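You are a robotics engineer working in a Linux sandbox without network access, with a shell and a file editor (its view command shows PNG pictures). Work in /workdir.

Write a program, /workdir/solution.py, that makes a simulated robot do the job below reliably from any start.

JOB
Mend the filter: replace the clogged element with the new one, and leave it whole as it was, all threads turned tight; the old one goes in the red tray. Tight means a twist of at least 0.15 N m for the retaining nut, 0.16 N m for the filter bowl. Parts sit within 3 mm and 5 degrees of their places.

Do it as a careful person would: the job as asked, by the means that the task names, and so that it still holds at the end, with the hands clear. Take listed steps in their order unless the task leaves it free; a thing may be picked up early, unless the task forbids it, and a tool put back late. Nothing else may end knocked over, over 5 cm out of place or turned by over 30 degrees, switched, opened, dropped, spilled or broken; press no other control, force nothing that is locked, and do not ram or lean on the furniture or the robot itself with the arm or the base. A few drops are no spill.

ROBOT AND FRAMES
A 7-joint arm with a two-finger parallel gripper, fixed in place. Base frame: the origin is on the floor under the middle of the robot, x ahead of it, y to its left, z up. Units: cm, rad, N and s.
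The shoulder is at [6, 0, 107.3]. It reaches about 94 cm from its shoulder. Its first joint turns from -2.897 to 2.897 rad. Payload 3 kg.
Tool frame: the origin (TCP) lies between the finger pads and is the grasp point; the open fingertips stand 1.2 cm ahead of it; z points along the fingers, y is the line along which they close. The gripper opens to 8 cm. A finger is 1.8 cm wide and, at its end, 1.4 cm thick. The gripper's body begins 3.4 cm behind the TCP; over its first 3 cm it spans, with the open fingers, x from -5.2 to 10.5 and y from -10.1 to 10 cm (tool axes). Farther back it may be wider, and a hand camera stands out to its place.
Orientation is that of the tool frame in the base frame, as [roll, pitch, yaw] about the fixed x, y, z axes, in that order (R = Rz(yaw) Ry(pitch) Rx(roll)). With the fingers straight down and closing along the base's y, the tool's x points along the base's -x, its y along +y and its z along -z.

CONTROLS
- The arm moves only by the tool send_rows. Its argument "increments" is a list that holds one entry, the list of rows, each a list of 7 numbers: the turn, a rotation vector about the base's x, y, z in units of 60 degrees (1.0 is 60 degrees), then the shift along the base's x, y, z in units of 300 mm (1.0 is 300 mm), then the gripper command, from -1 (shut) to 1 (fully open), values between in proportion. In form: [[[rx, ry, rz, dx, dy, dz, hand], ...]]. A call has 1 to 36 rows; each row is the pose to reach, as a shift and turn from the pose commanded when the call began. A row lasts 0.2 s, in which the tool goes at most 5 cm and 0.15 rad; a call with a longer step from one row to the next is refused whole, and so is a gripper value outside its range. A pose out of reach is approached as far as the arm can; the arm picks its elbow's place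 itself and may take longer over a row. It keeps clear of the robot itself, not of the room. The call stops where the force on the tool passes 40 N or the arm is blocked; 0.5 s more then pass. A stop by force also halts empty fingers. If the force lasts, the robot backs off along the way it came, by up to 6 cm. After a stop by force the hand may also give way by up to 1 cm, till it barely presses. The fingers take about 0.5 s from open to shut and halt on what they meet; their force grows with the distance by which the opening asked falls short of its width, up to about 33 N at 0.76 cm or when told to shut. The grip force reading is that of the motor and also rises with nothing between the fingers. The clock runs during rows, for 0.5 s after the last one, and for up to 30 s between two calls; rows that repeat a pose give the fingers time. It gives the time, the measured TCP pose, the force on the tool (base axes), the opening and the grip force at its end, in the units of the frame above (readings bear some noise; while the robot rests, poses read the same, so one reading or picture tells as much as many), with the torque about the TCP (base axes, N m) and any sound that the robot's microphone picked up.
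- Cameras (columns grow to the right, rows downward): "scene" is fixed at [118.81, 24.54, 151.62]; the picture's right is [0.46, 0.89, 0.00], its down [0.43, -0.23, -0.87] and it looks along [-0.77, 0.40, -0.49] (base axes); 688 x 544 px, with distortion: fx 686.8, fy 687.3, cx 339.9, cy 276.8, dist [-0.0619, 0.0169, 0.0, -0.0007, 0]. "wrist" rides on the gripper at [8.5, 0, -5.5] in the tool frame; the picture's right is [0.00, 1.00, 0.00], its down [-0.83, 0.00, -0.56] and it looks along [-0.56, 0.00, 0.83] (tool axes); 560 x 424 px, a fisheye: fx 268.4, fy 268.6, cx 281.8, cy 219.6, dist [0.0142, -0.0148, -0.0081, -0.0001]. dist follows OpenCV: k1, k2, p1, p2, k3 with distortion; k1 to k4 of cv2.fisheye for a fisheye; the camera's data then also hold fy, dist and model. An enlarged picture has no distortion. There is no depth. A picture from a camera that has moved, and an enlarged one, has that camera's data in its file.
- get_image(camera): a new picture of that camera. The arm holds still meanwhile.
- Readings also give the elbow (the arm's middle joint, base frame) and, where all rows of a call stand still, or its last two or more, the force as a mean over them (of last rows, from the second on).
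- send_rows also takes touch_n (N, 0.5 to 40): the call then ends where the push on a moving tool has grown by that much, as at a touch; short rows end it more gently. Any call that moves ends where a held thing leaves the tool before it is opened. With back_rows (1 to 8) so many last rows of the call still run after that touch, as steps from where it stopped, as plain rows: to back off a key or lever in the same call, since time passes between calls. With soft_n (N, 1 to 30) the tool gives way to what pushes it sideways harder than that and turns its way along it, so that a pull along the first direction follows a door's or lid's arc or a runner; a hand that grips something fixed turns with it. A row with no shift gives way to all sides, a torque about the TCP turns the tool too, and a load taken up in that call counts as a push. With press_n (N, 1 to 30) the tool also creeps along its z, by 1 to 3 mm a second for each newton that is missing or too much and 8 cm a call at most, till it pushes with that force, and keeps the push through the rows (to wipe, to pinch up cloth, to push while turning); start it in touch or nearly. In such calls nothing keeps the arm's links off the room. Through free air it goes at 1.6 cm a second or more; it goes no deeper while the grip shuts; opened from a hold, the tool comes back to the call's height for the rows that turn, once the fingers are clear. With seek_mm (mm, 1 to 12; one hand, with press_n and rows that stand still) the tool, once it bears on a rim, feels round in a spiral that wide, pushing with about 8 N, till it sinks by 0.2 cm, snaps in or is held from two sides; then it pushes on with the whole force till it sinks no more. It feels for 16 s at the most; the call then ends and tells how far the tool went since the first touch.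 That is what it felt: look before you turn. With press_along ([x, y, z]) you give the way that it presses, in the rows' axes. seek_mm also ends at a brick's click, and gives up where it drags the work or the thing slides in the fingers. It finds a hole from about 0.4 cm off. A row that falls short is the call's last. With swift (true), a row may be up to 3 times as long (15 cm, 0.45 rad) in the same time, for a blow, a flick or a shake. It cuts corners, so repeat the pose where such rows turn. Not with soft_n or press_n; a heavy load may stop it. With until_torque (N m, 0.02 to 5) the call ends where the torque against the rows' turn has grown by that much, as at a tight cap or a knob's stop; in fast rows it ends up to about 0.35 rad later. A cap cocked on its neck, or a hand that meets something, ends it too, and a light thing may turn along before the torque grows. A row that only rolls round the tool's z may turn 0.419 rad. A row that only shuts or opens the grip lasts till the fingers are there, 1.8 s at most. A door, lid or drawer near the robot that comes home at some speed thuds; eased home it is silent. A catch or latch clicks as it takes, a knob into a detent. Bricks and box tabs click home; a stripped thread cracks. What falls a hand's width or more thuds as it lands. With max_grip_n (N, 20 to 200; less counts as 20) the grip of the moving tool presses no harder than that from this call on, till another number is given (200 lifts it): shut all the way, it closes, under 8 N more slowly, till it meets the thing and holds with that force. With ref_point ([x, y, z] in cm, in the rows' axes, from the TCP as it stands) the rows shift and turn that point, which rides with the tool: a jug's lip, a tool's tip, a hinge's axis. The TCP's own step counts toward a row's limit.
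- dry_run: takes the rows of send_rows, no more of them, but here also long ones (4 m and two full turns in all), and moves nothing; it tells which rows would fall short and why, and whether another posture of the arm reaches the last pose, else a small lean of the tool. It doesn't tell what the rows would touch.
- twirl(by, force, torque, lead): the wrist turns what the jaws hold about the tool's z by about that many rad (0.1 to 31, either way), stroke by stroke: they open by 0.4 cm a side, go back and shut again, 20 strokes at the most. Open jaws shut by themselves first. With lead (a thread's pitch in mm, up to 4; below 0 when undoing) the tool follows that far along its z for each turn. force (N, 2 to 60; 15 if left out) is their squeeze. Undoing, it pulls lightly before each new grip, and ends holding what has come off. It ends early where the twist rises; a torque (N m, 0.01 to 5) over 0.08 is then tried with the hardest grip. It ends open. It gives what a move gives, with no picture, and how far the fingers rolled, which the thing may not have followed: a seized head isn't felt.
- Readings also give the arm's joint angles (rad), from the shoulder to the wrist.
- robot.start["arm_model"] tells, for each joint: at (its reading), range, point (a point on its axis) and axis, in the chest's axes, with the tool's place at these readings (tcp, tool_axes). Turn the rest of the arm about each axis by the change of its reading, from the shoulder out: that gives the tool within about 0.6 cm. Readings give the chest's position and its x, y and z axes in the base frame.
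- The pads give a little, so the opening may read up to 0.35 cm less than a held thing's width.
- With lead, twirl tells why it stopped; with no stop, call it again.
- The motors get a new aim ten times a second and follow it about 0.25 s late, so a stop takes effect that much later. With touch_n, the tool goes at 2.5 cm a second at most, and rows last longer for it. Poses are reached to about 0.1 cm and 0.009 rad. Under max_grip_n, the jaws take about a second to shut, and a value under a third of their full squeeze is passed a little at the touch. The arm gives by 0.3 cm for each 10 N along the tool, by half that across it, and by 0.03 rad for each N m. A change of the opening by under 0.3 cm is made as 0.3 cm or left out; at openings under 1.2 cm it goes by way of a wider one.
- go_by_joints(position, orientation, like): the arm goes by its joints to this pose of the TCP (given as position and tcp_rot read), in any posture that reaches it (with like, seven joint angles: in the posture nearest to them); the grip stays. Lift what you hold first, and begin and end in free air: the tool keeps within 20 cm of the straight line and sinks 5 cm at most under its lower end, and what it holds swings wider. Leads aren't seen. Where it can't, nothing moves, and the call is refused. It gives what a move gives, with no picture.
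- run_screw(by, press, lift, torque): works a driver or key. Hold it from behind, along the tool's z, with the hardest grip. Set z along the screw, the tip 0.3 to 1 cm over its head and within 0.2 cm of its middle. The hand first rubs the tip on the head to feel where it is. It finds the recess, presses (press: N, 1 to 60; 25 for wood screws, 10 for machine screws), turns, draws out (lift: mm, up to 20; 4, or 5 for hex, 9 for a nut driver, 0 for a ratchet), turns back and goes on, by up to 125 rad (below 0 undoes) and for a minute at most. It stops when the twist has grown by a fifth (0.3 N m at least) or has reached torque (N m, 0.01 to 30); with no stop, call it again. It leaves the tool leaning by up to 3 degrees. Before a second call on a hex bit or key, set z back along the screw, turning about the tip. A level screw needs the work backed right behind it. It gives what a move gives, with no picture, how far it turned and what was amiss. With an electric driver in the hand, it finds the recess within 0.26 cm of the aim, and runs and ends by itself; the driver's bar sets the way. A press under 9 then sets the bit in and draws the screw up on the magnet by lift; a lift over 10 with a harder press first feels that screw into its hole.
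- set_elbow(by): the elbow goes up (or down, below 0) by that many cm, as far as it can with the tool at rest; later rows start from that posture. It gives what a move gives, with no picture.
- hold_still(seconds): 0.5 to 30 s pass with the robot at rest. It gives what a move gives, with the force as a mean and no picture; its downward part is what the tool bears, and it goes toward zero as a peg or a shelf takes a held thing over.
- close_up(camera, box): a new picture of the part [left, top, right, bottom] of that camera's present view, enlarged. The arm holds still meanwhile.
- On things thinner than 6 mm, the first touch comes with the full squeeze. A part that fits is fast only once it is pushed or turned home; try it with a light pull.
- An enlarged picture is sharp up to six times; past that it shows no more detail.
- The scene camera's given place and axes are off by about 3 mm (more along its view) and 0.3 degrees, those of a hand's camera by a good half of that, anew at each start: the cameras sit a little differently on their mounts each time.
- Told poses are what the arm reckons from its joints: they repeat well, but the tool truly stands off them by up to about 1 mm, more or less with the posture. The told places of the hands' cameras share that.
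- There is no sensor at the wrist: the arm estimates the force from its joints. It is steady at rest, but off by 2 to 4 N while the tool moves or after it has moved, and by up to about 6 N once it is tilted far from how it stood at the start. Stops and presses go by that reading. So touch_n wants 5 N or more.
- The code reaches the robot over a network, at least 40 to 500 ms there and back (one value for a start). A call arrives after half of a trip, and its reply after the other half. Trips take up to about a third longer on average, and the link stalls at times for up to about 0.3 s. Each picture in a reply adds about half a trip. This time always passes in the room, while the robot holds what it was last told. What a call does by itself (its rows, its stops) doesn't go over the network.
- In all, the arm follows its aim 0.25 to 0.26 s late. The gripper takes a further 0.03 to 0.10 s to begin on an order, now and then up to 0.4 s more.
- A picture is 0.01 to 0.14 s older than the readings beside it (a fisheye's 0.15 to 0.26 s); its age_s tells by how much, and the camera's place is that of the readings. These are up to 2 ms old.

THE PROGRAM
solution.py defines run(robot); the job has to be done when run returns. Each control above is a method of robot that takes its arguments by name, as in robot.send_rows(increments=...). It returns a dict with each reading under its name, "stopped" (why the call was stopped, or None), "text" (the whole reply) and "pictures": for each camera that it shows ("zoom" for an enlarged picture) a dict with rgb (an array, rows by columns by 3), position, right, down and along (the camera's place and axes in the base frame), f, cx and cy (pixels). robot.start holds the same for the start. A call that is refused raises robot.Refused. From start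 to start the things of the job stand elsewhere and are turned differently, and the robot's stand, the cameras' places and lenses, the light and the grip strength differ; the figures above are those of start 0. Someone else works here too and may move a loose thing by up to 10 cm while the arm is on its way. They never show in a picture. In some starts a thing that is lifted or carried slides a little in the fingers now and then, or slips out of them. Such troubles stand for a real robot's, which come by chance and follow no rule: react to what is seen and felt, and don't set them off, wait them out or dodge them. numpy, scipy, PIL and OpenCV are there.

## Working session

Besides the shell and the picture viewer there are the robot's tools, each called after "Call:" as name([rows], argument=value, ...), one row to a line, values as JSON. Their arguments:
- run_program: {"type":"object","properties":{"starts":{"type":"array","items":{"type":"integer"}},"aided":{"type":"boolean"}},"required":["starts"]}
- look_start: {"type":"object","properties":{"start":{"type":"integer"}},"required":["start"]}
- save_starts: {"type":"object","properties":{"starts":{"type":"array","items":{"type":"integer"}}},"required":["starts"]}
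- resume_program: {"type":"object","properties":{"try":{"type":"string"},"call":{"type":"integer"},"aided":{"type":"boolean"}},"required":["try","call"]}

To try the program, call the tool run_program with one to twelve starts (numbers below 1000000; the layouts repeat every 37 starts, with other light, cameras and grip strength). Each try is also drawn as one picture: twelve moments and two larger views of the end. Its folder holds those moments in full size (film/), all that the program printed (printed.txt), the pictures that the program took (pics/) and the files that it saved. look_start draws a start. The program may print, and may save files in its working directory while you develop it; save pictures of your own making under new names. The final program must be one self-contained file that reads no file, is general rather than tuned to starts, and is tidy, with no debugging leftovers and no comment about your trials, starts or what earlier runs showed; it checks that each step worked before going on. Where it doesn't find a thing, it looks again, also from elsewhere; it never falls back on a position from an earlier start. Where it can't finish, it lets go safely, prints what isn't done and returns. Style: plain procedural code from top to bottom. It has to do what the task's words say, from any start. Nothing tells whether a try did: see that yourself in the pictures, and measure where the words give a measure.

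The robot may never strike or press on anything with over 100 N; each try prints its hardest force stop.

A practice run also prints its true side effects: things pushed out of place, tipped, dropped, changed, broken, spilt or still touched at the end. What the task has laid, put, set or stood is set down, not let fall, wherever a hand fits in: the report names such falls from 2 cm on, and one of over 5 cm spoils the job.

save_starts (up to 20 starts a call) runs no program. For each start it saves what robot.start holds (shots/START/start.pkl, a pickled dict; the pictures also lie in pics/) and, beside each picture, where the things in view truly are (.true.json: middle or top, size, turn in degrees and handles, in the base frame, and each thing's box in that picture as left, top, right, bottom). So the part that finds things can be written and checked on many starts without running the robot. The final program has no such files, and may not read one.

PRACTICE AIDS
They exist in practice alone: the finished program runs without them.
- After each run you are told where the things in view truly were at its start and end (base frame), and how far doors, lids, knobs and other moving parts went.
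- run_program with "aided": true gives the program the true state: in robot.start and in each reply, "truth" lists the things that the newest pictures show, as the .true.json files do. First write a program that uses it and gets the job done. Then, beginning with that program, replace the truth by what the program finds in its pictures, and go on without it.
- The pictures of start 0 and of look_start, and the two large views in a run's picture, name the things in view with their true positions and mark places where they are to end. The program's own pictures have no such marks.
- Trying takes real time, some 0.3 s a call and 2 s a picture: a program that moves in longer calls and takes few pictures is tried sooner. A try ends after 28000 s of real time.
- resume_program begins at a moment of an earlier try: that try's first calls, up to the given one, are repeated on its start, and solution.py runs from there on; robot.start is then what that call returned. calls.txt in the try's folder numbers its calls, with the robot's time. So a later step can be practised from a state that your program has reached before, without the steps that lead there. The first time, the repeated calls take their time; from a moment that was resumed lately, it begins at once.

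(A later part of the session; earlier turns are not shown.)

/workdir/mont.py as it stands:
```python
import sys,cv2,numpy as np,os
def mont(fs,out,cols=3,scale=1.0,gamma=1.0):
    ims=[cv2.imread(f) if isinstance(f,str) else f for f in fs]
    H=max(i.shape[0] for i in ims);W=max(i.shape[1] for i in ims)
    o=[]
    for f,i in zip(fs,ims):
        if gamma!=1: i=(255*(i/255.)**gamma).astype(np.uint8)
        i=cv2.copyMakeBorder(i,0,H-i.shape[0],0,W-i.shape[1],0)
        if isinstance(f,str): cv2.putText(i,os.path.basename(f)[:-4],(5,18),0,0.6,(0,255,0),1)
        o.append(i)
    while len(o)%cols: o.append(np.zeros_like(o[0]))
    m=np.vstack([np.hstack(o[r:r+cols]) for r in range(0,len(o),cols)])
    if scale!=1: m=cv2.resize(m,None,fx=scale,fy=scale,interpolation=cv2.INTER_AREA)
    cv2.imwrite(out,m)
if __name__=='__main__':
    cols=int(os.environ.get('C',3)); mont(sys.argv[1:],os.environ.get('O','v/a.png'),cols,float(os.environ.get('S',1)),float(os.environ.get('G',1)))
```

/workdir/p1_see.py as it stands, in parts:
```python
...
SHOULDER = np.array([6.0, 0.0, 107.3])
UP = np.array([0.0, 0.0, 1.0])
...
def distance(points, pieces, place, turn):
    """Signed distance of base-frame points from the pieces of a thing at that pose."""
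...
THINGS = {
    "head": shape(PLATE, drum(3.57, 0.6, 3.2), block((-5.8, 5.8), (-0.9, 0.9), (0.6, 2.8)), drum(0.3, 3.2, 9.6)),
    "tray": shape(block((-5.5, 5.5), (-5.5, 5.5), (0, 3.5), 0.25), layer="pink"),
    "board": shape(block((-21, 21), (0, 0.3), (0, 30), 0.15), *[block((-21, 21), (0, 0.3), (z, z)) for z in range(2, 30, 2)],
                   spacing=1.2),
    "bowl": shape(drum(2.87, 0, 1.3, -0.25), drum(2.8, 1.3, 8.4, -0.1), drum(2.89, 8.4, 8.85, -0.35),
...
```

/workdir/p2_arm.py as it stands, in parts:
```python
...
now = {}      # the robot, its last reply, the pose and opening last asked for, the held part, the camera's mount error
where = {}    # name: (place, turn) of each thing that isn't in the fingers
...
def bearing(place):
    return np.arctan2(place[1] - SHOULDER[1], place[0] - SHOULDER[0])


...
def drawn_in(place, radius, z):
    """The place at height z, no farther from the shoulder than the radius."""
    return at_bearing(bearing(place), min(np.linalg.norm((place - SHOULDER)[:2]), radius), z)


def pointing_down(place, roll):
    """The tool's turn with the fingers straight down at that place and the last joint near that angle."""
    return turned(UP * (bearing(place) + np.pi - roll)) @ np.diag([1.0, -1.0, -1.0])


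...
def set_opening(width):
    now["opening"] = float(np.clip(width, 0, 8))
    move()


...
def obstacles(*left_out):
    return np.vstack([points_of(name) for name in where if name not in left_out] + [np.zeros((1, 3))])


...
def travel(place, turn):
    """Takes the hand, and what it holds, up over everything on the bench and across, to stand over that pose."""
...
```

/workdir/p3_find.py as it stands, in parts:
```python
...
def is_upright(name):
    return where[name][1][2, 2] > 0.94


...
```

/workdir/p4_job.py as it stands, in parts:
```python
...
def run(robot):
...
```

```bash
cd /workdir && cat p2_arm.py p3_find.py
```

```text
# ---------------------------------------------------------------- the arm

class Trouble(Exception):
    """The job can't go on."""


class Slipped(Exception):
    """The part has left the fingers."""


now = {}      # the robot, its last reply, the pose and opening last asked for, the held part, the camera's mount error
where = {}    # name: (place, turn) of each thing that isn't in the fingers


def call(control, **arguments):
    now["reply"] = getattr(now["robot"], control)(**arguments)
    now["aim"] = tool_pose()
    return now["reply"]["stopped"] or ""


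def tool_pose():
    return np.array(now["reply"]["position"], float), Rotation.from_euler("xyz", now["reply"]["tcp_rot"]).as_matrix()


def wrapped(angle, middle=0.0):
    return (angle - middle + np.pi) % (2 * np.pi) - np.pi + middle


def bearing(place):
    return np.arctan2(place[1] - SHOULDER[1], place[0] - SHOULDER[0])


def at_bearing(angle, radius, z):
    return np.array([SHOULDER[0] + radius * np.cos(angle), SHOULDER[1] + radius * np.sin(angle), z])


def drawn_in(place, radius, z):
    """The place at height z, no farther from the shoulder than the radius."""
    return at_bearing(bearing(place), min(np.linalg.norm((place - SHOULDER)[:2]), radius), z)


def pointing_down(place, roll):
    """The tool's turn with the fingers straight down at that place and the last joint near that angle."""
    return turned(UP * (bearing(place) + np.pi - roll)) @ np.diag([1.0, -1.0, -1.0])


def wrist_roll(place, turn):
    outward = unit((place - 21 * turn[:, 2] - SHOULDER) * [1, 1, 0])
    return wrapped(np.arctan2(outward @ turn[:, 1], -outward @ turn[:, 0]), -0.8)


def stretch(place, turn):
    """How far the wrist is from the shoulder; the straight arm makes 71.9 cm."""
    x, y, z = (place - SHOULDER) @ turn
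    return np.hypot(np.hypot(x, y) - 8.8, z - 20.7)


def swing(start, end):
    """The shortest rotation vector that takes one direction into another."""
    normal = np.cross(start, end)
    return unit(normal) * np.arctan2(np.linalg.norm(normal), start @ end)


def poses_between(start, end, step):
    """Tool poses, one a row, on the straight line; the wrist rolls the way that stays inside its range."""
    leans = [swing(-UP, turn[:, 2]) for _, turn in (start, end)]
    level = [turned(-lean) @ turn for lean, (_, turn) in zip(leans, (start, end))]
    yaw = [np.arctan2(turn[1, 0], turn[0, 0]) for turn in level]
    rolled = wrapped(wrist_roll(*start), now["reply"]["joint angles"][6])
    spin = wrapped(yaw[1] - yaw[0])
    if abs(spin) > 0.1:
        spin = wrapped(spin, rolled - wrist_roll(*end) + bearing(end[0]) - bearing(start[0]))
    count = int(max(np.linalg.norm(end[0] - start[0]) / step, (abs(spin) + np.linalg.norm(leans[1] - leans[0])) / 0.13)) + 1
    return [(start[0] + share * (end[0] - start[0]),
             turned(leans[0] + share * (leans[1] - leans[0])) @ turned(UP * share * spin) @ level[0])
            for share in np.arange(1, count + 1) / count]


def move(place=None, turn=None, step=3.0, **guards):
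    """Moves the tool in a straight line. Gives True if a touch ended the move."""
    end = (now["aim"][0] if place is None else place, now["aim"][1] if turn is None else turn)
    poses = poses_between(now["aim"], end, step) + [end]
    for first in range(0, len(poses), 22):
        (place, turn), batch = now["aim"], poses[first:first + 22]
        rows = [[*Rotation.from_matrix(to_turn @ turn.T).as_rotvec() / (np.pi / 3), *(to_place - place) / 30,
                 now["opening"] / 4 - 1] for to_place, to_turn in batch]
        stopped = call("send_rows", increments=[np.array(rows).tolist()], **guards)
        if now["held"] and ("left the tool" in stopped or now["reply"]["opening"] < 1.5):
            raise Slipped
        if stopped and "touch_n" in guards:
            line = unit(batch[-1][0] - place)
            if "as much as was asked" in stopped:
                now["aim"] = (place + line * ((now["aim"][0] - place) @ line), turn)
            return True
        if stopped or np.linalg.norm(now["aim"][0] - batch[-1][0]) > 1:
            raise Trouble(f"the arm didn't get where it was sent ({stopped or 'out of reach'})")
        if "out of reach" not in now["reply"]["text"]:
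            now["aim"] = batch[-1]
    return False


def set_opening(width):
    now["opening"] = float(np.clip(width, 0, 8))
    move()


def by_joints(place, turn, like):
    """Goes to a pose in the posture nearest to these joint angles. Gives False if there is no way there."""
    try:
        stopped = call("go_by_joints", position=place.tolist(), like=[float(angle) for angle in like],
                       orientation=Rotation.from_matrix(turn).as_euler("xyz").tolist())
    except now["robot"].Refused:
        return False
    if stopped:
        raise Trouble(f"the arm was stopped on its way ({stopped})")
    now["aim"] = (place, turn)
    return True


def face(goal):
    """Brings the arm, elbow up, high in front of the goal. If the robot's mast is in the way, the arm first backs
    away from it, folds up and swings past it."""
    heading = bearing(goal)
    ready = at_bearing(heading, 55, 110)
    for _ in range(5):
        if by_joints(ready, pointing_down(ready, 0), [heading, 0.1, 0, 1.9, 0, 1.2, 0]):
            return
        here = bearing(SHOULDER + (now["aim"][0] - SHOULDER) * [1, 1, 0])
        folds = [np.clip(wrapped(here, heading), -2.8, 2.8), heading]
        if not all(by_joints(at_bearing(angle, 14, 135), pointing_down(at_bearing(angle, 14, 135), 0),
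                             [angle, -1.1, 0, 2.1, 0, 2.1, 0]) for angle in folds):
            away = 0.3 * np.sign(wrapped(here - heading))
            place, turn = now["aim"]
            by_joints(SHOULDER + turned(UP * away) @ (place - SHOULDER), turned(UP * away) @ turn,
                      np.array(now["reply"]["joint angles"]) + [away, 0, 0, 0, 0, 0, 0])
    raise Trouble("the arm finds no way to the bench")


# ---------------------------------------------------------------- room for the hand

def points_of(name):
    place, turn = where[name]
    return place + THINGS[name]["points"] @ turn.T


def obstacles(*left_out):
    return np.vstack([points_of(name) for name in where if name not in left_out] + [np.zeros((1, 3))])


def held_pose(place, turn):
    """The held part's pose when the tool has this one."""
    _, offset, twist = now["held"]
    return place + turn @ offset, turn @ twist


def lowest(turn):
    """How far the hand and what it holds reach below the TCP."""
    points = [PALM["points"], [[x, 0, 1.2] for x in (-0.9, 0.9)]]
    if now["held"]:
        name, offset, twist = now["held"]
        points.append(offset + THINGS[name]["points"] @ twist.T)
    return -np.min(np.vstack(points) @ turn[2])


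def awkwardness(place, turn, opening, points):
    """A cost of a tool pose: infinite if the hand doesn't fit or reach, and low if it is upright with room round it."""
    roll, reach = wrist_roll(place, turn), stretch(place, turn)
    over_bench = place[2] + np.min(PALM["points"] @ turn[2]) - BENCH
    if reach > 71.4 or not -3.35 < roll < 1.7 or over_bench < 0.4:
        return np.inf
    near = np.vstack([points[np.linalg.norm(points - place, axis=1) < 24], np.zeros(3)])
    palm_room = distance(near, PALM["pieces"], place, turn).min()
    finger_room = distance(near, fingers(opening), place, turn).min()
    if palm_room < 0.5 or finger_room < 0.05:
        return np.inf
    crowding = np.sum(distance(now["clutter"], PALM["pieces"], place, turn) < 1)
    return ((np.arccos(min(1, -turn[2, 2])) / 0.3) ** 2 + max(0, 3.5 - palm_room) ** 2 + 2 * max(0, 1 - finger_room)
            + 2 * max(0, 1.5 - over_bench) + max(0, reach - 70) + 0.1 * crowding + 0.03 * (roll + 0.8) ** 2)


def travel(place, turn):
    """Takes the hand, and what it holds, up over everything on the bench and across, to stand over that pose."""
    start, facing = now["aim"]
    top = max([BENCH + 10] + [points_of(name)[:, 2].max() for name in where if name != "board"])
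    path = poses_between((start, facing), (place, turn), 2.0)
    height = max(top + (0.7 if now["held"] else 2.0) + max(lowest(way) for _, way in path + [(start, facing)]), place[2])
    board = points_of("board") if "board" in where else np.zeros((1, 3))
    while height < 104 and min(distance(board, PALM["pieces"], np.r_[spot[:2], height], way).min() for spot, way in path) < 1.5:
        height += 1
    pace = 1.5 if now["held"] else 3.5
    if height > start[2]:
        move(np.r_[start[:2], height], step=pace)
    move(np.r_[place[:2], height], turn, step=pace)


# ---------------------------------------------------------------- finding things

SURE = 0.5


def look():
    """A picture from the hand's camera, which knows what the fingers hide."""
    view = remounted(as_view(now["robot"].get_image(camera="wrist")["pictures"]["wrist"]), now["mount"])
    view["fingers"] = [(fingers(now["reply"]["opening"]), *tool_pose())]
    view["held"] = [(THINGS[now["held"][0]]["pieces"], *held_pose(*tool_pose()))] if now["held"] else []
    return view


def seeing(name, views):
    """The views with everything noted that may hide the named thing."""
    others = [(THINGS[other]["pieces"], *where[other]) for other in where if other not in (name, "tray", "board")]
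    in_hand = now["held"] and now["held"][0] == name
    return [dict(view, hiders=others + view["fingers"] + ([] if in_hand else view["held"])) for view in views]


def look_round(centre, z=104.0):
    """Four pictures from over a place, with the hand turned a quarter further for each."""
    place = drawn_in(centre, 75 if z > 96 else 78, z)
    rolls = [1.4, 0, -1.4, -2.8] if now["reply"]["joint angles"][6] > -0.7 else [-2.8, -1.4, 0, 1.4]
    views = []
    for roll in rolls:
        travel(place, pointing_down(place, roll))
        views.append(look())
    return views


def likely_filters(view):
    """Where a picture from afar suggests that the filter stands, the likeliest place first."""
    places = grid(SHOULDER, 92, 0.8)
    places = places[project(view, places)[2] & (np.linalg.norm((places - SHOULDER)[:, :2], axis=1) > 30)]
    bowls = search([view], THINGS["bowl"], places + THINGS["bowl"]["seat"] * UP, [LEVEL], 0.7, 25)
    fits = [best_of(search([view], FILTER, grid(place, 1.1, 0.5), yaws(18, np.pi), 0.5, 1)) for _, place, _ in bowls]
    return [place for score, place, _ in sorted(fits, key=lambda fit: -fit[0]) if score > 0.2]


def find_filter():
    """Finds the filter, and measures on its plate how the hand's camera is mounted. Gives the pictures from above."""
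    tried = []
    for attempt in range(9):
        scene = as_view(now["robot"].get_image(camera="scene")["pictures"]["scene"])
        guesses = likely_filters(scene)[:3] + [at_bearing(angle, 62, BENCH) for angle in (1.2, 0.6, 0, 1.8, -0.6, -1.2)]
        guess = next(guess for guess in guesses if all(np.linalg.norm(guess - place) > 5 for place in tried))
        tried.append(guess)
        face(guess)
        views = look_round(guess)
        score, place, turn = best_fit(seeing("head", views), FILTER, grid(guess, 20 if attempt else 4, 0.5),
                                      yaws(24, np.pi), 0.4, [1, 1, 0, 0, 0, 0.1])
        if score > SURE:
            break
    else:
        raise Trouble("the filter isn't to be found")
    where.update({name: (place + THINGS[name]["seat"] * UP, LEVEL) for name in ("bowl", "nut", "old element")})
    if np.linalg.norm(place - guess) > 4:
        views = look_round(place)
    both = seeing("head", views + look_round(place, 93.0))
    place, turn = refine(both, THINGS["head"], place, turn, [1, 1, 0.03, 0, 0, 0.1], 0.5, mount=now["mount"])
    where["head"] = (place, turn if turn[:, 1] @ (place - SHOULDER) > 0 else turn @ turned(UP * np.pi))
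    return [remounted(view, now["mount"]) for view in views]


def find_board(views):
    """Notes the instruction board that leans behind the filter, if there is one."""
    place, turn = where["head"]
    turns = [turned(UP * angle) @ turn @ BOARD_LEAN for angle in np.arange(-0.6, 0.61, 0.06)]
    score, *pose = best_of(search(views, THINGS["board"], grid(place + 21 * turn[:, 1], 20, 1.3), turns, 1.1, 1))
    if score > SURE:
        where["board"] = refine(seeing("board", views), THINGS["board"], *pose, [1, 1, 0, 0, 0, 0.1], 1.5)


def map_bench(views):
    """Notes where the bench isn't bare for other reasons than the things of the job."""
    steps = np.arange(-42, 42.1, 0.5)
    cells = np.stack([*np.meshgrid(steps, steps), np.zeros((len(steps),) * 2)], axis=-1) + where["head"][0]
    bare = np.zeros(cells.shape[:2], bool)
    for view in views:
        tone = np.log(sample(view, cells))
        tone = np.nan_to_num(tone - np.nanmedian(tone[np.linalg.norm(cells - where["head"][0], axis=-1) < 17]), nan=9)
        bare |= (abs(tone) < 0.45) & (ndimage.maximum_filter(tone, 3) - ndimage.minimum_filter(tone, 3) < 0.18)
    for name in where:
        bare |= distance(cells + UP, THINGS[name]["pieces"], *where[name]) < 3
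    now["taken"] = cells[~bare]
    bulky = ndimage.binary_opening(~bare, np.ones((7, 7)))
    now["clutter"] = cells[::2, ::2][bulky[::2, ::2]] + 8 * UP


def on_filter(name):
    return name in where and np.linalg.norm((where[name][0] - where["head"][0])[:2]) < 1


def is_upright(name):
    return where[name][1][2, 2] > 0.94


def spot_part(name, views, centre, radius):
    """The best (score, place, turn) of a part on the filter or within the radius, in any way that it can rest."""
    thing, views, axis = THINGS[name], seeing(name, views), where["head"][0]
    spots = grid(centre, radius, 0.5)
    for other in where:
        if other not in (name, "tray"):
            spots = spots[distance(spots + 1.5 * UP, THINGS[other]["pieces"], *where[other]) > 1]
    if len(now["taken"]):
        spots = spots[spatial.cKDTree(now["taken"]).query(spots)[0] > 0.4]
    fits = []
    if name != "new element" or not on_filter("old element"):
        heights = thing["seat"] + np.arange(0, thing["thread"] + 0.7, 0.2)
        fits.append(best_fit(views, thing, axis + heights[:, None] * UP, [LEVEL], 0.25, [0.2, 0.2, 0.3, 0.03, 0.03, 0], 1))
    for tilt, height in thing["rests"]:
        lying = 0 < tilt < np.pi
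        turns = [spin @ turned([tilt, 0, 0]) for spin in yaws(24 if lying else 1)]
        fits.append(best_fit(views, thing, spots + height * UP, turns, 0.35, [1, 1, 0.15, 0.02, 0.02, 0.2 * lying]))
        if best_of(fits)[0] > 0.7:
            break
    return best_of(fits)


def spot_tray(views, centre, radius):
    return best_fit(seeing("tray", views), THINGS["tray"], grid(centre, radius, 1.0), yaws(6, np.pi / 2), 0.9,
                    [1, 1, 0, 0, 0, 0.3], 1)


def find(name, centre, views=None):
    """Looks for the tray or a part from over the place where it should be, then from other places."""
    where.pop(name, None)
    axis, turn = where["head"]
    for k, over in enumerate([centre, axis, axis + 18 * turn[:, 0], axis - 14 * turn[:, 0], axis - 12 * turn[:, 1]]):
        if k or not views:
            views = look_round(over)
        radius = 18 if k == 0 and np.linalg.norm((over - axis)[:2]) > 1 else 32
        score, *pose = spot_tray(views, over, radius) if name == "tray" else spot_part(name, views, over, radius)
        if score > SURE:
            where[name] = tuple(pose)
            return
    raise Trouble(f"the {name} isn't to be found")


def track(name, view, radius=1.0):
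    """Measures anew, in one picture, a thing that should be near its last place. Gives False if it isn't there."""
    place, turn = where[name]
    if name == "tray":
        score, *pose = spot_tray([view], place, 12)
    else:
        spin = 0.02 if name == "head" else 0.15 * (abs(turn[2, 2]) < 0.7)
        score, *pose = best_fit(seeing(name, [view]), THINGS[name], grid(place, radius, 0.2, place[2]), [turn], 0.22,
                                [1, 1, 0, 0, 0, spin], 1)
    if score > 0.8 * SURE:
        where[name] = tuple(pose)
    return score > 0.8 * SURE


def height_on_filter(name, view):
    """Measures how far a part on the filter is over its seat. Gives None if the picture doesn't show it there."""
    thing = THINGS[name]
    seat = where["head"][0] + thing["seat"] * UP
    score, place, turn = best_fit(seeing(name, [view]), thing, seat + np.arange(-0.3, 1.6, 0.1)[:, None] * UP, [LEVEL],
                                  0.18, [0.03, 0.03, 0.5, 0, 0, 0], 1)
    if score < 0.8 * SURE:
        return None
    where[name] = (np.r_[seat[:2], place[2]], turn)
    return place[2] - seat[2]


def measure_held(view):
    """Measures how the held part sits between the fingers, where it may have slid or swung."""
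    name, offset, twist = now["held"]
    thing, views = THINGS[name], seeing(name, [view])
    tcp, tool = tool_pose()
    give = [0.3, 0.05, 0.3, 0.015, 0.08, 0.015]
    place, turn = refine(views, thing, tcp + tool @ offset, tool @ twist, give, 0.25, tool)
    fits = [(fine_match(views, thing, place, turn) + 0.08, place, turn)]
    shifts = grid(np.zeros(3), 1.6, 0.2, 0)[:, [0, 2, 1]]
    for angle in np.arange(-0.42, 0.43, 0.07):
        swung = tool @ turned([0, angle, 0])
        fits += search(views, thing, tcp + swung @ offset + shifts @ tool.T, [swung @ twist], 0.2, 1)
    for _, place, turn in sorted(fits[1:], key=lambda fit: -fit[0])[:3]:
        place, turn = refine(views, thing, place, turn, give, 0.3, tool)
        fits.append((fine_match(views, thing, place, turn), place, turn))
    score, place, turn = best_of(fits[:1] + fits[-3:])
    if score > 0.8 * SURE:
        now["held"] = (name, (place - tcp) @ tool, tool.T @ turn)
```

```bash
cd /workdir && cat p4_job.py dev.py build.sh; cat /tmp/m.py
```

```text
# ---------------------------------------------------------------- handling parts

def grips(name):
    """Tool poses that take a part across its width, with the part's pose as it is then thought of."""
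    thing, (place, turn) = THINGS[name], where[name]
    standing = abs(turn[2, 2]) > 0.7
    ends = [turn, turn @ np.diag([1.0, -1.0, -1.0])] if "element" in name and not standing else [turn]
    for end in ends:
        sideways = unit(np.cross(UP, end[:, 2]))
        for closing in [spin[:, 0] for spin in yaws(24)] if standing else [sideways, -sideways]:
            for lean in np.radians(np.arange(-50, 51, 5)):
                along = turned(closing * lean) @ -UP
                tcp = place + (thing["grip"] * UP if standing else thing["side_grip"] * end[:, 2])
                tcp[2] = max(tcp[2], points_floor(name) + 1.2 * np.cos(lean) + 0.9 * abs(np.sin(lean)) + 0.25)
                yield tcp, np.c_[np.cross(closing, along), closing, along], end


def points_floor(name):
    return points_of(name)[:, 2].min()


def placings(offset, twist, target, tilt):
    """Tool poses that put a part, held like this, at the target with its axis at that tilt."""
    for spin in yaws(24):
        turn = spin @ turned([tilt, 0, 0]) @ twist.T
        turn = turn if tilt == 0 else max((spin @ turned([tilt, 0, 0]) @ roll @ twist.T for roll in yaws(72)),
                                          key=lambda way: -way[2, 2])
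        yield target - turn @ offset, turn


def best_placing(name, offset, twist, target, tilt):
    points, opening = obstacles(name), THINGS[name]["width"] + 1.5
    roll = now["reply"]["joint angles"][6]
    return min(((awkwardness(tcp, turn, opening, points) + 0.05 * abs(wrist_roll(tcp, turn) - roll), tcp, turn)
                for tcp, turn in placings(offset, twist, target, tilt)), key=lambda option: option[0])


def best_grip(name, target, tilt, barred):
    """The easiest grip on a part from which the hand can also put it at the target."""
    points, place = obstacles(name), where[name][0]
    options = [(awkwardness(tcp, turn, THINGS[name]["width"] + 2.4, points)
                + sum(5 * max(0, np.trace(turn.T @ other) - 2) for other in barred), tcp, turn, end)
               for tcp, turn, end in grips(name)]
    best = (np.inf, None, None, None)
    for cost, tcp, turn, end in sorted(options, key=lambda option: option[0])[:60]:
        if cost < best[0]:
            cost += best_placing(name, (place - tcp) @ turn, turn.T @ end, target, tilt)[0]
            best = min(best, (cost, tcp, turn, end), key=lambda option: option[0])
    return best[1:]


def rise():
    """Lifts the open hand straight up till the fingers are over whatever stood between them."""
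    place, turn = now["aim"]
    move(place + (lowest(turn) + 2.5) * UP)


def reach_round(name, tcp, turn):
    """Brings the open fingers round a part, looking at it again at each stage. Gives "there", "gone" or "blocked"."""
    offset = tcp - where[name][0]
    over = points_of(name)[:, 2].max() + 2.3 - tcp[2]
    set_opening(THINGS[name]["width"] + 2.4)
    travel(tcp + over * UP, turn)
    for height in (over + 3, over, 0, 0):
        view = look()
        if on_filter(name):
            track("head", view)
            if height_on_filter(name, view) is None:
                return "gone"
        elif not track(name, view):
            return "gone"
        goal = where[name][0] + offset + height * UP
        move(np.r_[goal[:2], now["aim"][0][2]])
        if goal[2] < now["aim"][0][2] - 0.15 and move(goal, step=0.5, touch_n=7):
            return "blocked"
    return "there"


def take_hold(name):
    """Notes the part as held if the fingers stand at its width."""
    width = THINGS[name]["width"]
    if not width - 0.5 < now["reply"]["opening"] < width + 0.8:
        return False
    (place, turn), (tcp, tool) = where.pop(name), tool_pose()
    now["held"] = (name, (place - tcp) @ tool * [1, 0, 1], tool.T @ turn)
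    return True


def pick(name, target, tilt=0.0):
    """Takes hold of a loose part in a way that lets it be put at the target."""
    barred = []
    for _ in range(6):
        tcp, turn, end = best_grip(name, target, tilt, barred)
        if tcp is None:
            raise Trouble(f"the hand can't get at the {name}")
        where[name] = (where[name][0], end)
        outcome = reach_round(name, tcp, turn)
        if outcome == "there":
            set_opening(0)
            if take_hold(name):
                return
            set_opening(THINGS[name]["width"] + 2.4)
        if outcome != "gone":
            barred.append(turn)
        rise()
        find(name, where[name][0])
    raise Trouble(f"the {name} can't be taken hold of")


def line_up(target, tilt):
    """Measures the held part and shifts and tips it till its axis stands over the target."""
    for _ in range(3):
        view = look()
        measure_held(view)
        if np.linalg.norm((target - where["head"][0])[:2]) < 1 and track("head", view):
            target = np.r_[where["head"][0][:2], target[2]]
        tcp, tool = tool_pose()
        place, turn = held_pose(tcp, tool)
        tip = swing(turn[:, 2], UP) * (tilt == 0)
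        shift = (target - place) * [1, 1, 0]
        if np.linalg.norm(shift) < 0.06 and np.linalg.norm(tip) < 0.03:
            break
        tip *= np.linalg.norm(tip) > 0.025
        move(now["aim"][0] + shift + (turned(tip) - LEVEL) @ (tcp - place), turned(tip) @ now["aim"][1])
    return target


def lower(target):
    """Lowers the held part till it bears on something. Gives how far over the target that is."""
    for _ in range(2):
        gap = held_pose(*tool_pose())[0][2] - target[2]
        if gap > 1.2 and move(now["aim"][0] - (gap - 0.9) * UP, step=0.5, touch_n=7):
            break
        gap = held_pose(*tool_pose())[0][2] - target[2]
        if move(now["aim"][0] - (gap + 0.7) * UP, step=0.15, touch_n=5.5):
            break
    return held_pose(*tool_pose())[0][2] - target[2]


def let_go():
    name = now["held"][0]
    where[name] = held_pose(*tool_pose())
    now["held"] = None
    set_opening(now["reply"]["opening"] + 1.5)


def carry_over(target, tilt):
    name, offset, twist = now["held"]
    cost, tcp, turn = best_placing(name, offset, twist, target, tilt)
    if cost == np.inf:
        raise Trouble(f"the hand has no room to put the {name} down")
    travel(tcp, turn)


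def free_spot(name, shunned):
    """A bare place near the filter, in easy reach and away from the bench's front, with room round it."""
    axis, turn = where["head"]
    spots = grid(axis, 20, 1.0)
    spots = spots[(np.linalg.norm((spots - SHOULDER)[:, :2], axis=1) < 76) & ((spots - axis) @ turn[:, 1] > -10.5)]
    points = obstacles(name)
    room = spatial.cKDTree(np.vstack([points[points[:, 2] < 90], *shunned])[:, :2]).query(spots[:, :2])[0]
    room = np.minimum(room, spatial.cKDTree(now["taken"]).query(spots)[0] + 1)
    worth = np.minimum(room, 9) - 0.15 * np.linalg.norm(spots - axis, axis=1) + 0.2 * np.minimum((spots - axis) @ turn[:, 1], -3)
    return spots[np.argmax(worth)] + THINGS[name]["origin"] * UP


def after_slip():
    """Finds the part that has left the fingers."""
    name, place = now["held"][0], held_pose(*tool_pose())[0]
    now["held"] = None
    set_opening(8)
    call("hold_still", seconds=2)
    find(name, place)


def put_aside():
    """Stands the held part on a free place of the bench."""
    name, shunned = now["held"][0], []
    for _ in range(4):
        target = free_spot(name, shunned)
        carry_over(target, 0)
        line_up(target, 0)
        if lower(target) < 0.7:
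            let_go()
            rise()
            if not track(name, look()):
                find(name, target)
            return
        shunned.append(target)
    raise Trouble(f"there is no free place for the {name}")


# ---------------------------------------------------------------- the steps of the job

def reach_on_filter(name):
    """Brings the open fingers round a part on the filter, upright and on the filter's axis."""
    for _ in range(3):
        tcp = where[name][0] + THINGS[name]["grip"] * UP
        outcome = reach_round(name, tcp, pointing_down(tcp, -0.8))
        if outcome == "there":
            return True
        rise()
        find(name, where["head"][0])
        if not on_filter(name):
            return False
    raise Trouble(f"the hand can't get at the {name}")


def unscrew(name):
    """Turns a part off its thread and keeps hold of it. Gives False if it isn't in the fingers then."""
    thing, stopped, start = THINGS[name], "", tool_pose()[0]
    for _ in range(6):
        stopped = call("twirl", by=-30, force=30, lead=-thing["pitch"], torque=0.8)
        if stopped:
            break
    where[name] = (where[name][0] + (tool_pose()[0][2] - start[2]) * UP, LEVEL)
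    now["opening"] = 0.0
    if "come off" in stopped and take_hold(name):
        return True
    set_opening(thing["width"] + 2.4)
    rise()
    find(name, where["head"][0])
    return False


def take_off(name):
    """Unscrews the bowl or the nut and stands it on the bench."""
    for _ in range(5):
        try:
            if reach_on_filter(name) and unscrew(name):
                put_aside()
        except Slipped:
            after_slip()
        if not on_filter(name):
            return
    raise Trouble(f"the {name} doesn't come off")


def tray_target(tilt):
    height = dict(THINGS["old element"]["rests"])[tilt]
    return drawn_in(where["tray"][0], 79.2, BENCH + 0.4 + height)


def in_tray(name):
    place, turn = where["tray"]
    return abs((where[name][0] - place) @ turn)[:2].max() < 3.8 and points_floor(name) < BENCH + 1


def discard_old_element():
    name = "old element"
    for _ in range(5):
        try:
            tilt = 0 if abs(where[name][1][2, 2]) > 0.7 else np.pi / 2
            pick(name, tray_target(tilt), tilt)
            for _ in range(4):
                target = tray_target(tilt)
                carry_over(target, tilt)
                line_up(target, tilt)
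                if not track("tray", look()):
                    find("tray", target)
                elif np.linalg.norm(tray_target(tilt) - target) < 0.5:
                    if lower(target) < 0.7:
                        break
            else:
                raise Trouble("the old element can't be lowered into the tray")
            let_go()
            rise()
            view = look()
            if not track(name, view):
                find(name, target)
            if in_tray(name):
                return
        except Slipped:
            after_slip()
    raise Trouble("the old element doesn't stay in the tray")


def seat(name):
    """Lowers the held part onto the filter till it rests on its seat or at the start of its thread."""
    thing = THINGS[name]
    target = where["head"][0] + (thing["seat"] + thing["thread"]) * UP
    carry_over(target, 0)
    for _ in range(4):
        target = line_up(target, 0)
        clear = now["aim"][0][2]
        gap = held_pose(*tool_pose())[0][2] - target[2]
        if gap < 2 or not move(now["aim"][0] - (gap - 1.2) * UP, step=0.5, touch_n=7):
            target = line_up(target, 0)
            if lower(target) < 0.2:
                return True
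        move(np.r_[now["aim"][0][:2], clear], step=1.0)
    return False


def put_on(name):
    """Brings a part from the bench onto the filter and checks that it sits there."""
    thing = THINGS[name]
    for _ in range(5):
        try:
            pick(name, where["head"][0] + (thing["seat"] + thing["thread"]) * UP)
            if not seat(name):
                put_aside()
                continue
            let_go()
            rise()
            view = look()
            track("head", view)
            height = height_on_filter(name, view)
            if height is not None and height < thing["thread"] + 0.3:
                return
            find(name, where["head"][0])
        except Slipped:
            after_slip()
    raise Trouble(f"the {name} doesn't go onto the filter")


def screw_down(name):
    """Turns a part that stands on its thread till it is tight. Gives True if it then sits on its seat."""
    thing = THINGS[name]
    for _ in range(7):
        if not reach_on_filter(name):
            return False
        stopped = call("twirl", by=30, force=30, lead=thing["pitch"], torque=0.25)
        set_opening(thing["width"] + 2.4)
        rise()
        view = look()
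        track("head", view)
        height = height_on_filter(name, view)
        if "rose to the torque" in stopped:
            return height is not None and height < 0.2
    return False


def fit_tight(name):
    """Puts the nut or the bowl back and tightens it; if it jams or doesn't catch, takes it off and begins anew."""
    for _ in range(3):
        put_on(name)
        if screw_down(name):
            return
        if on_filter(name):
            take_off(name)
    raise Trouble(f"the {name} doesn't screw down")


def survey():
    views = find_filter()
    find_board(views)
    find("tray", where["head"][0], views)
    find("new element", where["head"][0], views)
    map_bench(views)


def withdraw():
    """Puts down what the hand still holds, and leaves the hand open and clear of everything."""
    try:
        if now["held"]:
            put_aside()
    except Slipped:
        now["held"] = None
    except Trouble:
        lower(np.r_[now["aim"][0][:2], BENCH])
        let_go()
    set_opening(8)
    place = drawn_in(now["aim"][0], 62, 104)
    travel(now["aim"][0] + 0 * UP, now["aim"][1])
    move(place, pointing_down(place, -0.8))


def run(robot):
    now.update(robot=robot, reply=robot.start, opening=8.0, held=None, mount=np.zeros(6),
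               taken=np.zeros((0, 3)), clutter=np.zeros((0, 3)))
    now["aim"] = tool_pose()
    where.clear()
    steps = [("find the filter, the tray and the new element", survey),
             ("take the bowl off", take_off, "bowl"),
             ("take the nut off", take_off, "nut"),
             ("put the old element in the tray", discard_old_element),
             ("put the new element on", put_on, "new element"),
             ("screw the nut tight", fit_tight, "nut"),
             ("screw the bowl tight", fit_tight, "bowl")]
    try:
        while steps:
            _, action, *arguments = steps[0]
            action(*arguments)
            steps.pop(0)
        print("The filter is mended: new element in, nut and bowl tight, old element in the tray.")
    except (Trouble, robot.Refused) as trouble:
        print(f"Stopped, as {trouble}. Not done: {'; '.join(step[0] for step in steps)}.")
    try:
        withdraw()
    except (Trouble, Slipped, robot.Refused) as trouble:
        print(f"The hand isn't clear, as {trouble}.")


# ======== development hooks
import time as _time, pickle as _pickle
_LOG = open('log.txt', 'w')
def _f(x):
    if isinstance(x, np.ndarray):
        if x.shape == (3, 3): return 'ax' + str(x[:, 2].round(2).tolist())
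        return str(x.round(2).tolist()) if x.size < 8 else 'arr'
    if isinstance(x, (float, np.floating)): return '%.2f' % x
    if isinstance(x, (tuple, list)): return '(' + ' '.join(_f(v) for v in x[:6]) + ')'
    if isinstance(x, dict): return '.'
    return getattr(x, '__name__', None) or str(x)
_depth = [0]; _truth = {}; _n = [0]
def _log(*a):
    _LOG.write('%6.1f %s%s\n' % (now['reply']['time_s'] if 'reply' in now else 0, ' ' * _depth[0], ' '.join(_f(v) for v in a))); _LOG.flush()
_NAMES = {'bowl': 'filter bowl', 'nut': 'retaining nut', 'old element': 'clogged element', 'new element': 'new element', 'tray': 'red tray'}
def _t(name):
    t = _truth.get(_NAMES.get(name))
    return 'true %s tilt %s' % (t.get('centre') or t.get('top'), t.get('tilt')) if t else ''
def _wrap(name, enter=False, after=None):
    g = globals()[name]
    def w(*a, **k):
        if enter: _log('>', name, *a); _depth[0] += 1
        try: r = g(*a, **k)
        except BaseException as e:
            if enter: _depth[0] -= 1
            _log('!', name, repr(e)); raise
        if enter: _depth[0] -= 1
        if after: after(r, *a, **k)
        return r
    globals()[name] = w
def _call(r, control, **k):
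    p = now['reply']
    extra = [l for l in p['text'].split('\n') if any(s in l for s in ('out of reach', 'sound', 'heard', 'rolled', 'strokes', 'stops so far', 'crack', 'thud', 'click'))]
    if control != 'send_rows' or r or extra or _VERBOSE:
        _log('  *', control, p['position'], 'op', p['opening'], 'F', p['force'], 'T', p['ft_torque'][2], 'q3 %.1f q7 %.1f el %.0f' % (p['joint angles'][2], p['joint angles'][6], p['elbow'][2]), r[:60], *extra)
_VERBOSE = False
_last = [0]
_wrap('call', after=_call)
_wrap('best_fit', after=lambda r, *a, **k: _last.__setitem__(0, r[0]))
_wrap('track', after=lambda r, name, *a: _log('track', name, r, _last[0], where[name], _t(name)))
_wrap('height_on_filter', after=lambda r, name, *a: _log('height', name, r, _last[0], _t(name)))
_wrap('spot_part', after=lambda r, name, *a: _log('spot', name, r, _t(name)))
_wrap('spot_tray', after=lambda r, *a: _log('spot tray', r, _t('tray')))
def _mh(r, view):
    name = now['held'][0]; hp = held_pose(*tool_pose())
    _log('held', name, now['held'][1:], 'score', fine_match(seeing(name, [view]), THINGS[name], *hp), hp, _t(name))
_wrap('measure_held', after=_mh)
_wrap('lower', after=lambda r, t: _log('lower gap', r))
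_wrap('best_grip', after=lambda r, *a: _log('grip', r[0], r[1], 'roll', r[0] is not None and wrist_roll(r[0], r[1])))
_wrap('reach_round', True, after=lambda r, *a: _log('reach', r, tool_pose()[0]))
_wrap('take_hold', after=lambda r, *a: _log('hold', r, now['reply']['opening'], now['reply']['finger_force']))
_wrap('find_filter', after=lambda r: _log('filter', where['head'][0], 'mount', now['mount'] * [1, 1, 1, 1e3, 1e3, 1e3], _t('bowl')))
_wrap('find_board', after=lambda r, v: _log('board', where.get('board')))
for _k in ('take_off', 'discard_old_element', 'put_on', 'screw_down', 'put_aside', 'after_slip', 'find', 'seat', 'withdraw', 'face'):
    _wrap(_k, True)
class _Spy:
    def __init__(s, robot): s._r = robot
    def __getattr__(s, k):
        v = getattr(s._r, k)
        if not callable(v) or k == 'Refused': return v
        def f(**kw):
            _n[0] += 1
            r = v(**kw)
            if k == 'get_image':
                _truth.clear(); _truth.update({t['name']: t for t in r.get('truth', [])})
                _SHOTS.append(dict(n=_n[0], reply={q: w for q, w in now['reply'].items() if q not in ('pictures', 'text', 'truth', 'arm_model')}, where=dict(where), held=now['held'], mount=now['mount'].copy(), truth=dict(_truth), camera=kw['camera']))
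            return r
        return f
_SHOTS = []
_run = run
def run(robot):
    try: _run(_Spy(robot))
    finally:
        _log('cpu', _time.process_time())
        _pickle.dump(dict(shots=_SHOTS, taken=now['taken'], clutter=now['clutter']), open('shots.pkl', 'wb'))
#!/bin/sh
cd /workdir; cat p1_see.py p2_arm.py p3_find.py p4_job.py > prog.py
if [ "$1" = final ]; then cp prog.py solution.py; else cat prog.py dev.py $2 > solution.py; fi
python3 -m py_compile solution.py; wc -l prog.py
import sys,warnings,time; sys.path.insert(0,'/workdir'); warnings.simplefilter('ignore')
from mont import mont; from data import *; import prog as M; from prog import *; from dbg import *
r=[]
for i in range(37):
    d,t=shot(i); c=np.array([*t['filter bowl']['centre'][:2],74]); g=likely_filters(as_view(d['pictures']['scene']))
    r.append([k for k,p in enumerate(g) if np.linalg.norm(p-c)<2.5][:1])
print(r)
o=[]
for i,V,t,_ in sets():
    now.update(held=None,mount=np.zeros(6),taken=np.zeros((0,3)),clutter=np.zeros((0,3)),reply={'joint angles':[0]*7}); where.clear()
    V=[as_view(v) for v in V]
    for v in V: v['fingers']=[(fingers(8),*tool_of(v))]; v['held']=[]
    c=np.array([*t['filter bowl']['centre'][:2],74]); t0=time.time()
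    s,p,R=best_fit(seeing('head',V[:4]),FILTER,grid(c+[1,.5,0],4,.5),yaws(24,np.pi),.4,[1,1,0,0,0,.1])
    where.update({n:(p+THINGS[n]['seat']*UP,LEVEL) for n in('bowl','nut','old element')})
    p,R=refine(seeing('head',V),THINGS['head'],p,R,[1,1,.03,0,0,.1],.5,mount=now['mount'])
    where['head']=(p,R if R[:,1]@(p-SHOULDER)>0 else R@turned(UP*np.pi)); V=[remounted(v,now['mount']) for v in V[:4]]
    find_board(V); ts,*where['tray']=spot_tray(V,p,32); es,*where['new element']=spot_part('new element',V,p,32)
    e=where['new element']; sp=grid(p,32,.5,76.6); sp=sp[(np.linalg.norm(sp-e[0],axis=1)>5)&(np.linalg.norm(sp-p,axis=1)>6)]
    fs=best_fit(seeing('new element',V),THINGS['new element'],sp,[LEVEL],.35,[1,1,.15,.02,.02,0])[0]
    map_bench(V)
    b=free_spot('bowl',[]); where['bowl']=(b,LEVEL); n=free_spot('nut',[]); where['nut']=(n,LEVEL); del where['old element']
    t1=time.time(); g=best_grip('new element',p+5.8*UP,0,[])
    print(i,'F %.2f %.2f'%(s,np.linalg.norm(p-c)),'board' in where,'T %.2f E %.2f false %.2f'%(ts,es,fs),(e[0]-t['new element']['centre']).round(2),'park',((b-p)@where['head'][1])[:2].round(),((n-p)@where['head'][1])[:2].round(),'lean',g[0] is not None and (np.degrees(np.arccos(-g[1][2,2])).round(), wrist_roll(g[0],g[1]).round(1)),'%.1fs %.1fs'%(t1-t0,time.time()-t1))
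    im=ortho(V[1],p,74,42,.2)[...,::-1].copy(); P=lambda q:(int((q[0]-p[0]+42)/.2),int((42-q[1]+p[1])/.2))
    for q in now['taken']: im[min(P(q)[1],420),min(P(q)[0],420)]=(255,255,255)
    for q in now['clutter']: cv2.circle(im,P(q),1,(255,0,0),-1)
    cv2.circle(im,P(b),14,(0,255,0),2); cv2.circle(im,P(n),8,(0,255,0),2)
    if g[0] is not None:
        for q in g[0]+PALM['points']@g[1].T: cv2.circle(im,P(q),1,(0,255,255),-1)
    o.append(im)
mont(o[:8],'v/a.png',4)
```

```bash
cd /workdir && python3 - <<'E'
import re
s=open('p4_job.py').read()
old=s[s.index("    points = obstacles(name)\n    room ="):s.index("    worth =")]
new='''    room = np.min([distance(spots + 0.3 * UP, THINGS[other]["pieces"], *where[other]) for other in where]
                  + [spatial.cKDTree(np.vstack([now["taken"], axis, *shunned])[:, :2]).query(spots[:, :2])[0] + 1], axis=0)
    if "board" in where:
        room = np.minimum(room, distance(spots + 12 * UP, THINGS["board"]["pieces"], *where["board"]) - 6)
'''
s=s.replace(old,new)
old=s[s.index("    set_opening(8)\n    place = drawn_in(now"):s.index("\n\ndef run(")]
new='''    set_opening(8)
    place = drawn_in(now["aim"][0], 62, 104)
    travel(place, pointing_down(place, -0.8))
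'''
s=s.replace(old,new)
open('p4_job.py','w').write(s)
s=open('p3_find.py').read()
s=s.replace('''def is_upright(name):
    return where[name][1][2, 2] > 0.94


''','')
open('p3_find.py','w').write(s)
s=open('p2_arm.py').read()
s=s.replace('''here = bearing(SHOULDER + (now["aim"][0] - SHOULDER) * [1, 1, 0])''','''here = bearing(now["aim"][0])''')
open('p2_arm.py','w').write(s)
E
./build.sh; sed -i '2a from geo import ortho' /tmp/m.py; timeout 560 python3 /tmp/m.py
```

```text
1048 prog.py
[[0], [0], [0], [0], [0], [0], [0], [0], [0], [0], [0], [0], [0], [0], [0], [0], [0], [0], [0], [0], [3], [0], [0], [0], [0], [0], [0], [0], [0], [0], [0], [0], [0], [0], [0], [0], [0]]
0 F 0.70 0.05 True T 0.78 E 0.75 false 0.38 [-0.    0.09 -0.08] park [14. -6.] [-11. -10.] lean (np.float64(25.0), np.float64(-3.0)) 6.6s 0.1s
1 F 0.38 0.10 True T 0.82 E 0.74 false 0.28 [-0.08  0.07  0.07] park [14. -0.] [-1. 11.] lean (np.float64(5.0), np.float64(-0.4)) 6.3s 1.2s
18 F 0.66 0.03 True T 0.72 E 0.84 false 0.37 [-0.16 -0.02 -0.02] park [14. -7.] [-10. -10.] lean (np.float64(10.0), np.float64(-3.3)) 6.1s 0.1s
20 F 0.53 0.17 True T 0.80 E 0.84 false 0.38 [ 0.05 -0.15  0.01] park [-12.  15.] [-10. -10.] lean (np.float64(5.0), np.float64(-1.9)) 6.1s 0.5s
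22 F 0.61 0.04 True T 0.75 E 0.88 false 0.35 [0.04 0.08 0.02] park [14. -6.] [-14. -10.] lean (np.float64(0.0), np.float64(1.0)) 6.4s 1.3s
23 F 0.76 0.03 True T 0.73 E 0.87 false 0.37 [-0.06  0.18  0.02] park [14. -8.] [-10. -10.] lean (np.float64(10.0), np.float64(-2.2)) 6.5s 0.3s
28 F 0.66 0.13 True T 0.80 E 0.77 false 0.38 [ 0.1  -0.07  0.03] park [-14.   8.] [-14.  -3.] lean (np.float64(15.0), np.float64(-1.9)) 6.7s 0.5s
5 F 0.62 0.10 True T 0.81 E 0.78 false 0.40 [-0.09  0.05  0.03] park [14. -0.] [-4. 14.] lean (np.float64(0.0), np.float64(-3.1)) 8.2s 1.8s
7 F 0.49 0.08 True T 0.75 E 0.85 false 0.37 [0.07 0.05 0.05] park [14. -3.] [-10. -10.] lean (np.float64(0.0), np.float64(-2.1)) 6.6s 0.7s
6 F 0.49 0.15 True T 0.65 E 0.78 false 0.42 [ 0.04 -0.13  0.01] park [ 11. -10.] [-10. -10.] lean (np.float64(10.0), np.float64(-2.1)) 6.5s 0.5s
36 F 0.36 0.03 True T 0.78 E 0.83 false 0.40 [-0.11  0.13  0.08] park [13.  3.] [-10. -10.] lean (np.float64(10.0), np.float64(-0.4)) 6.8s 1.2s
```

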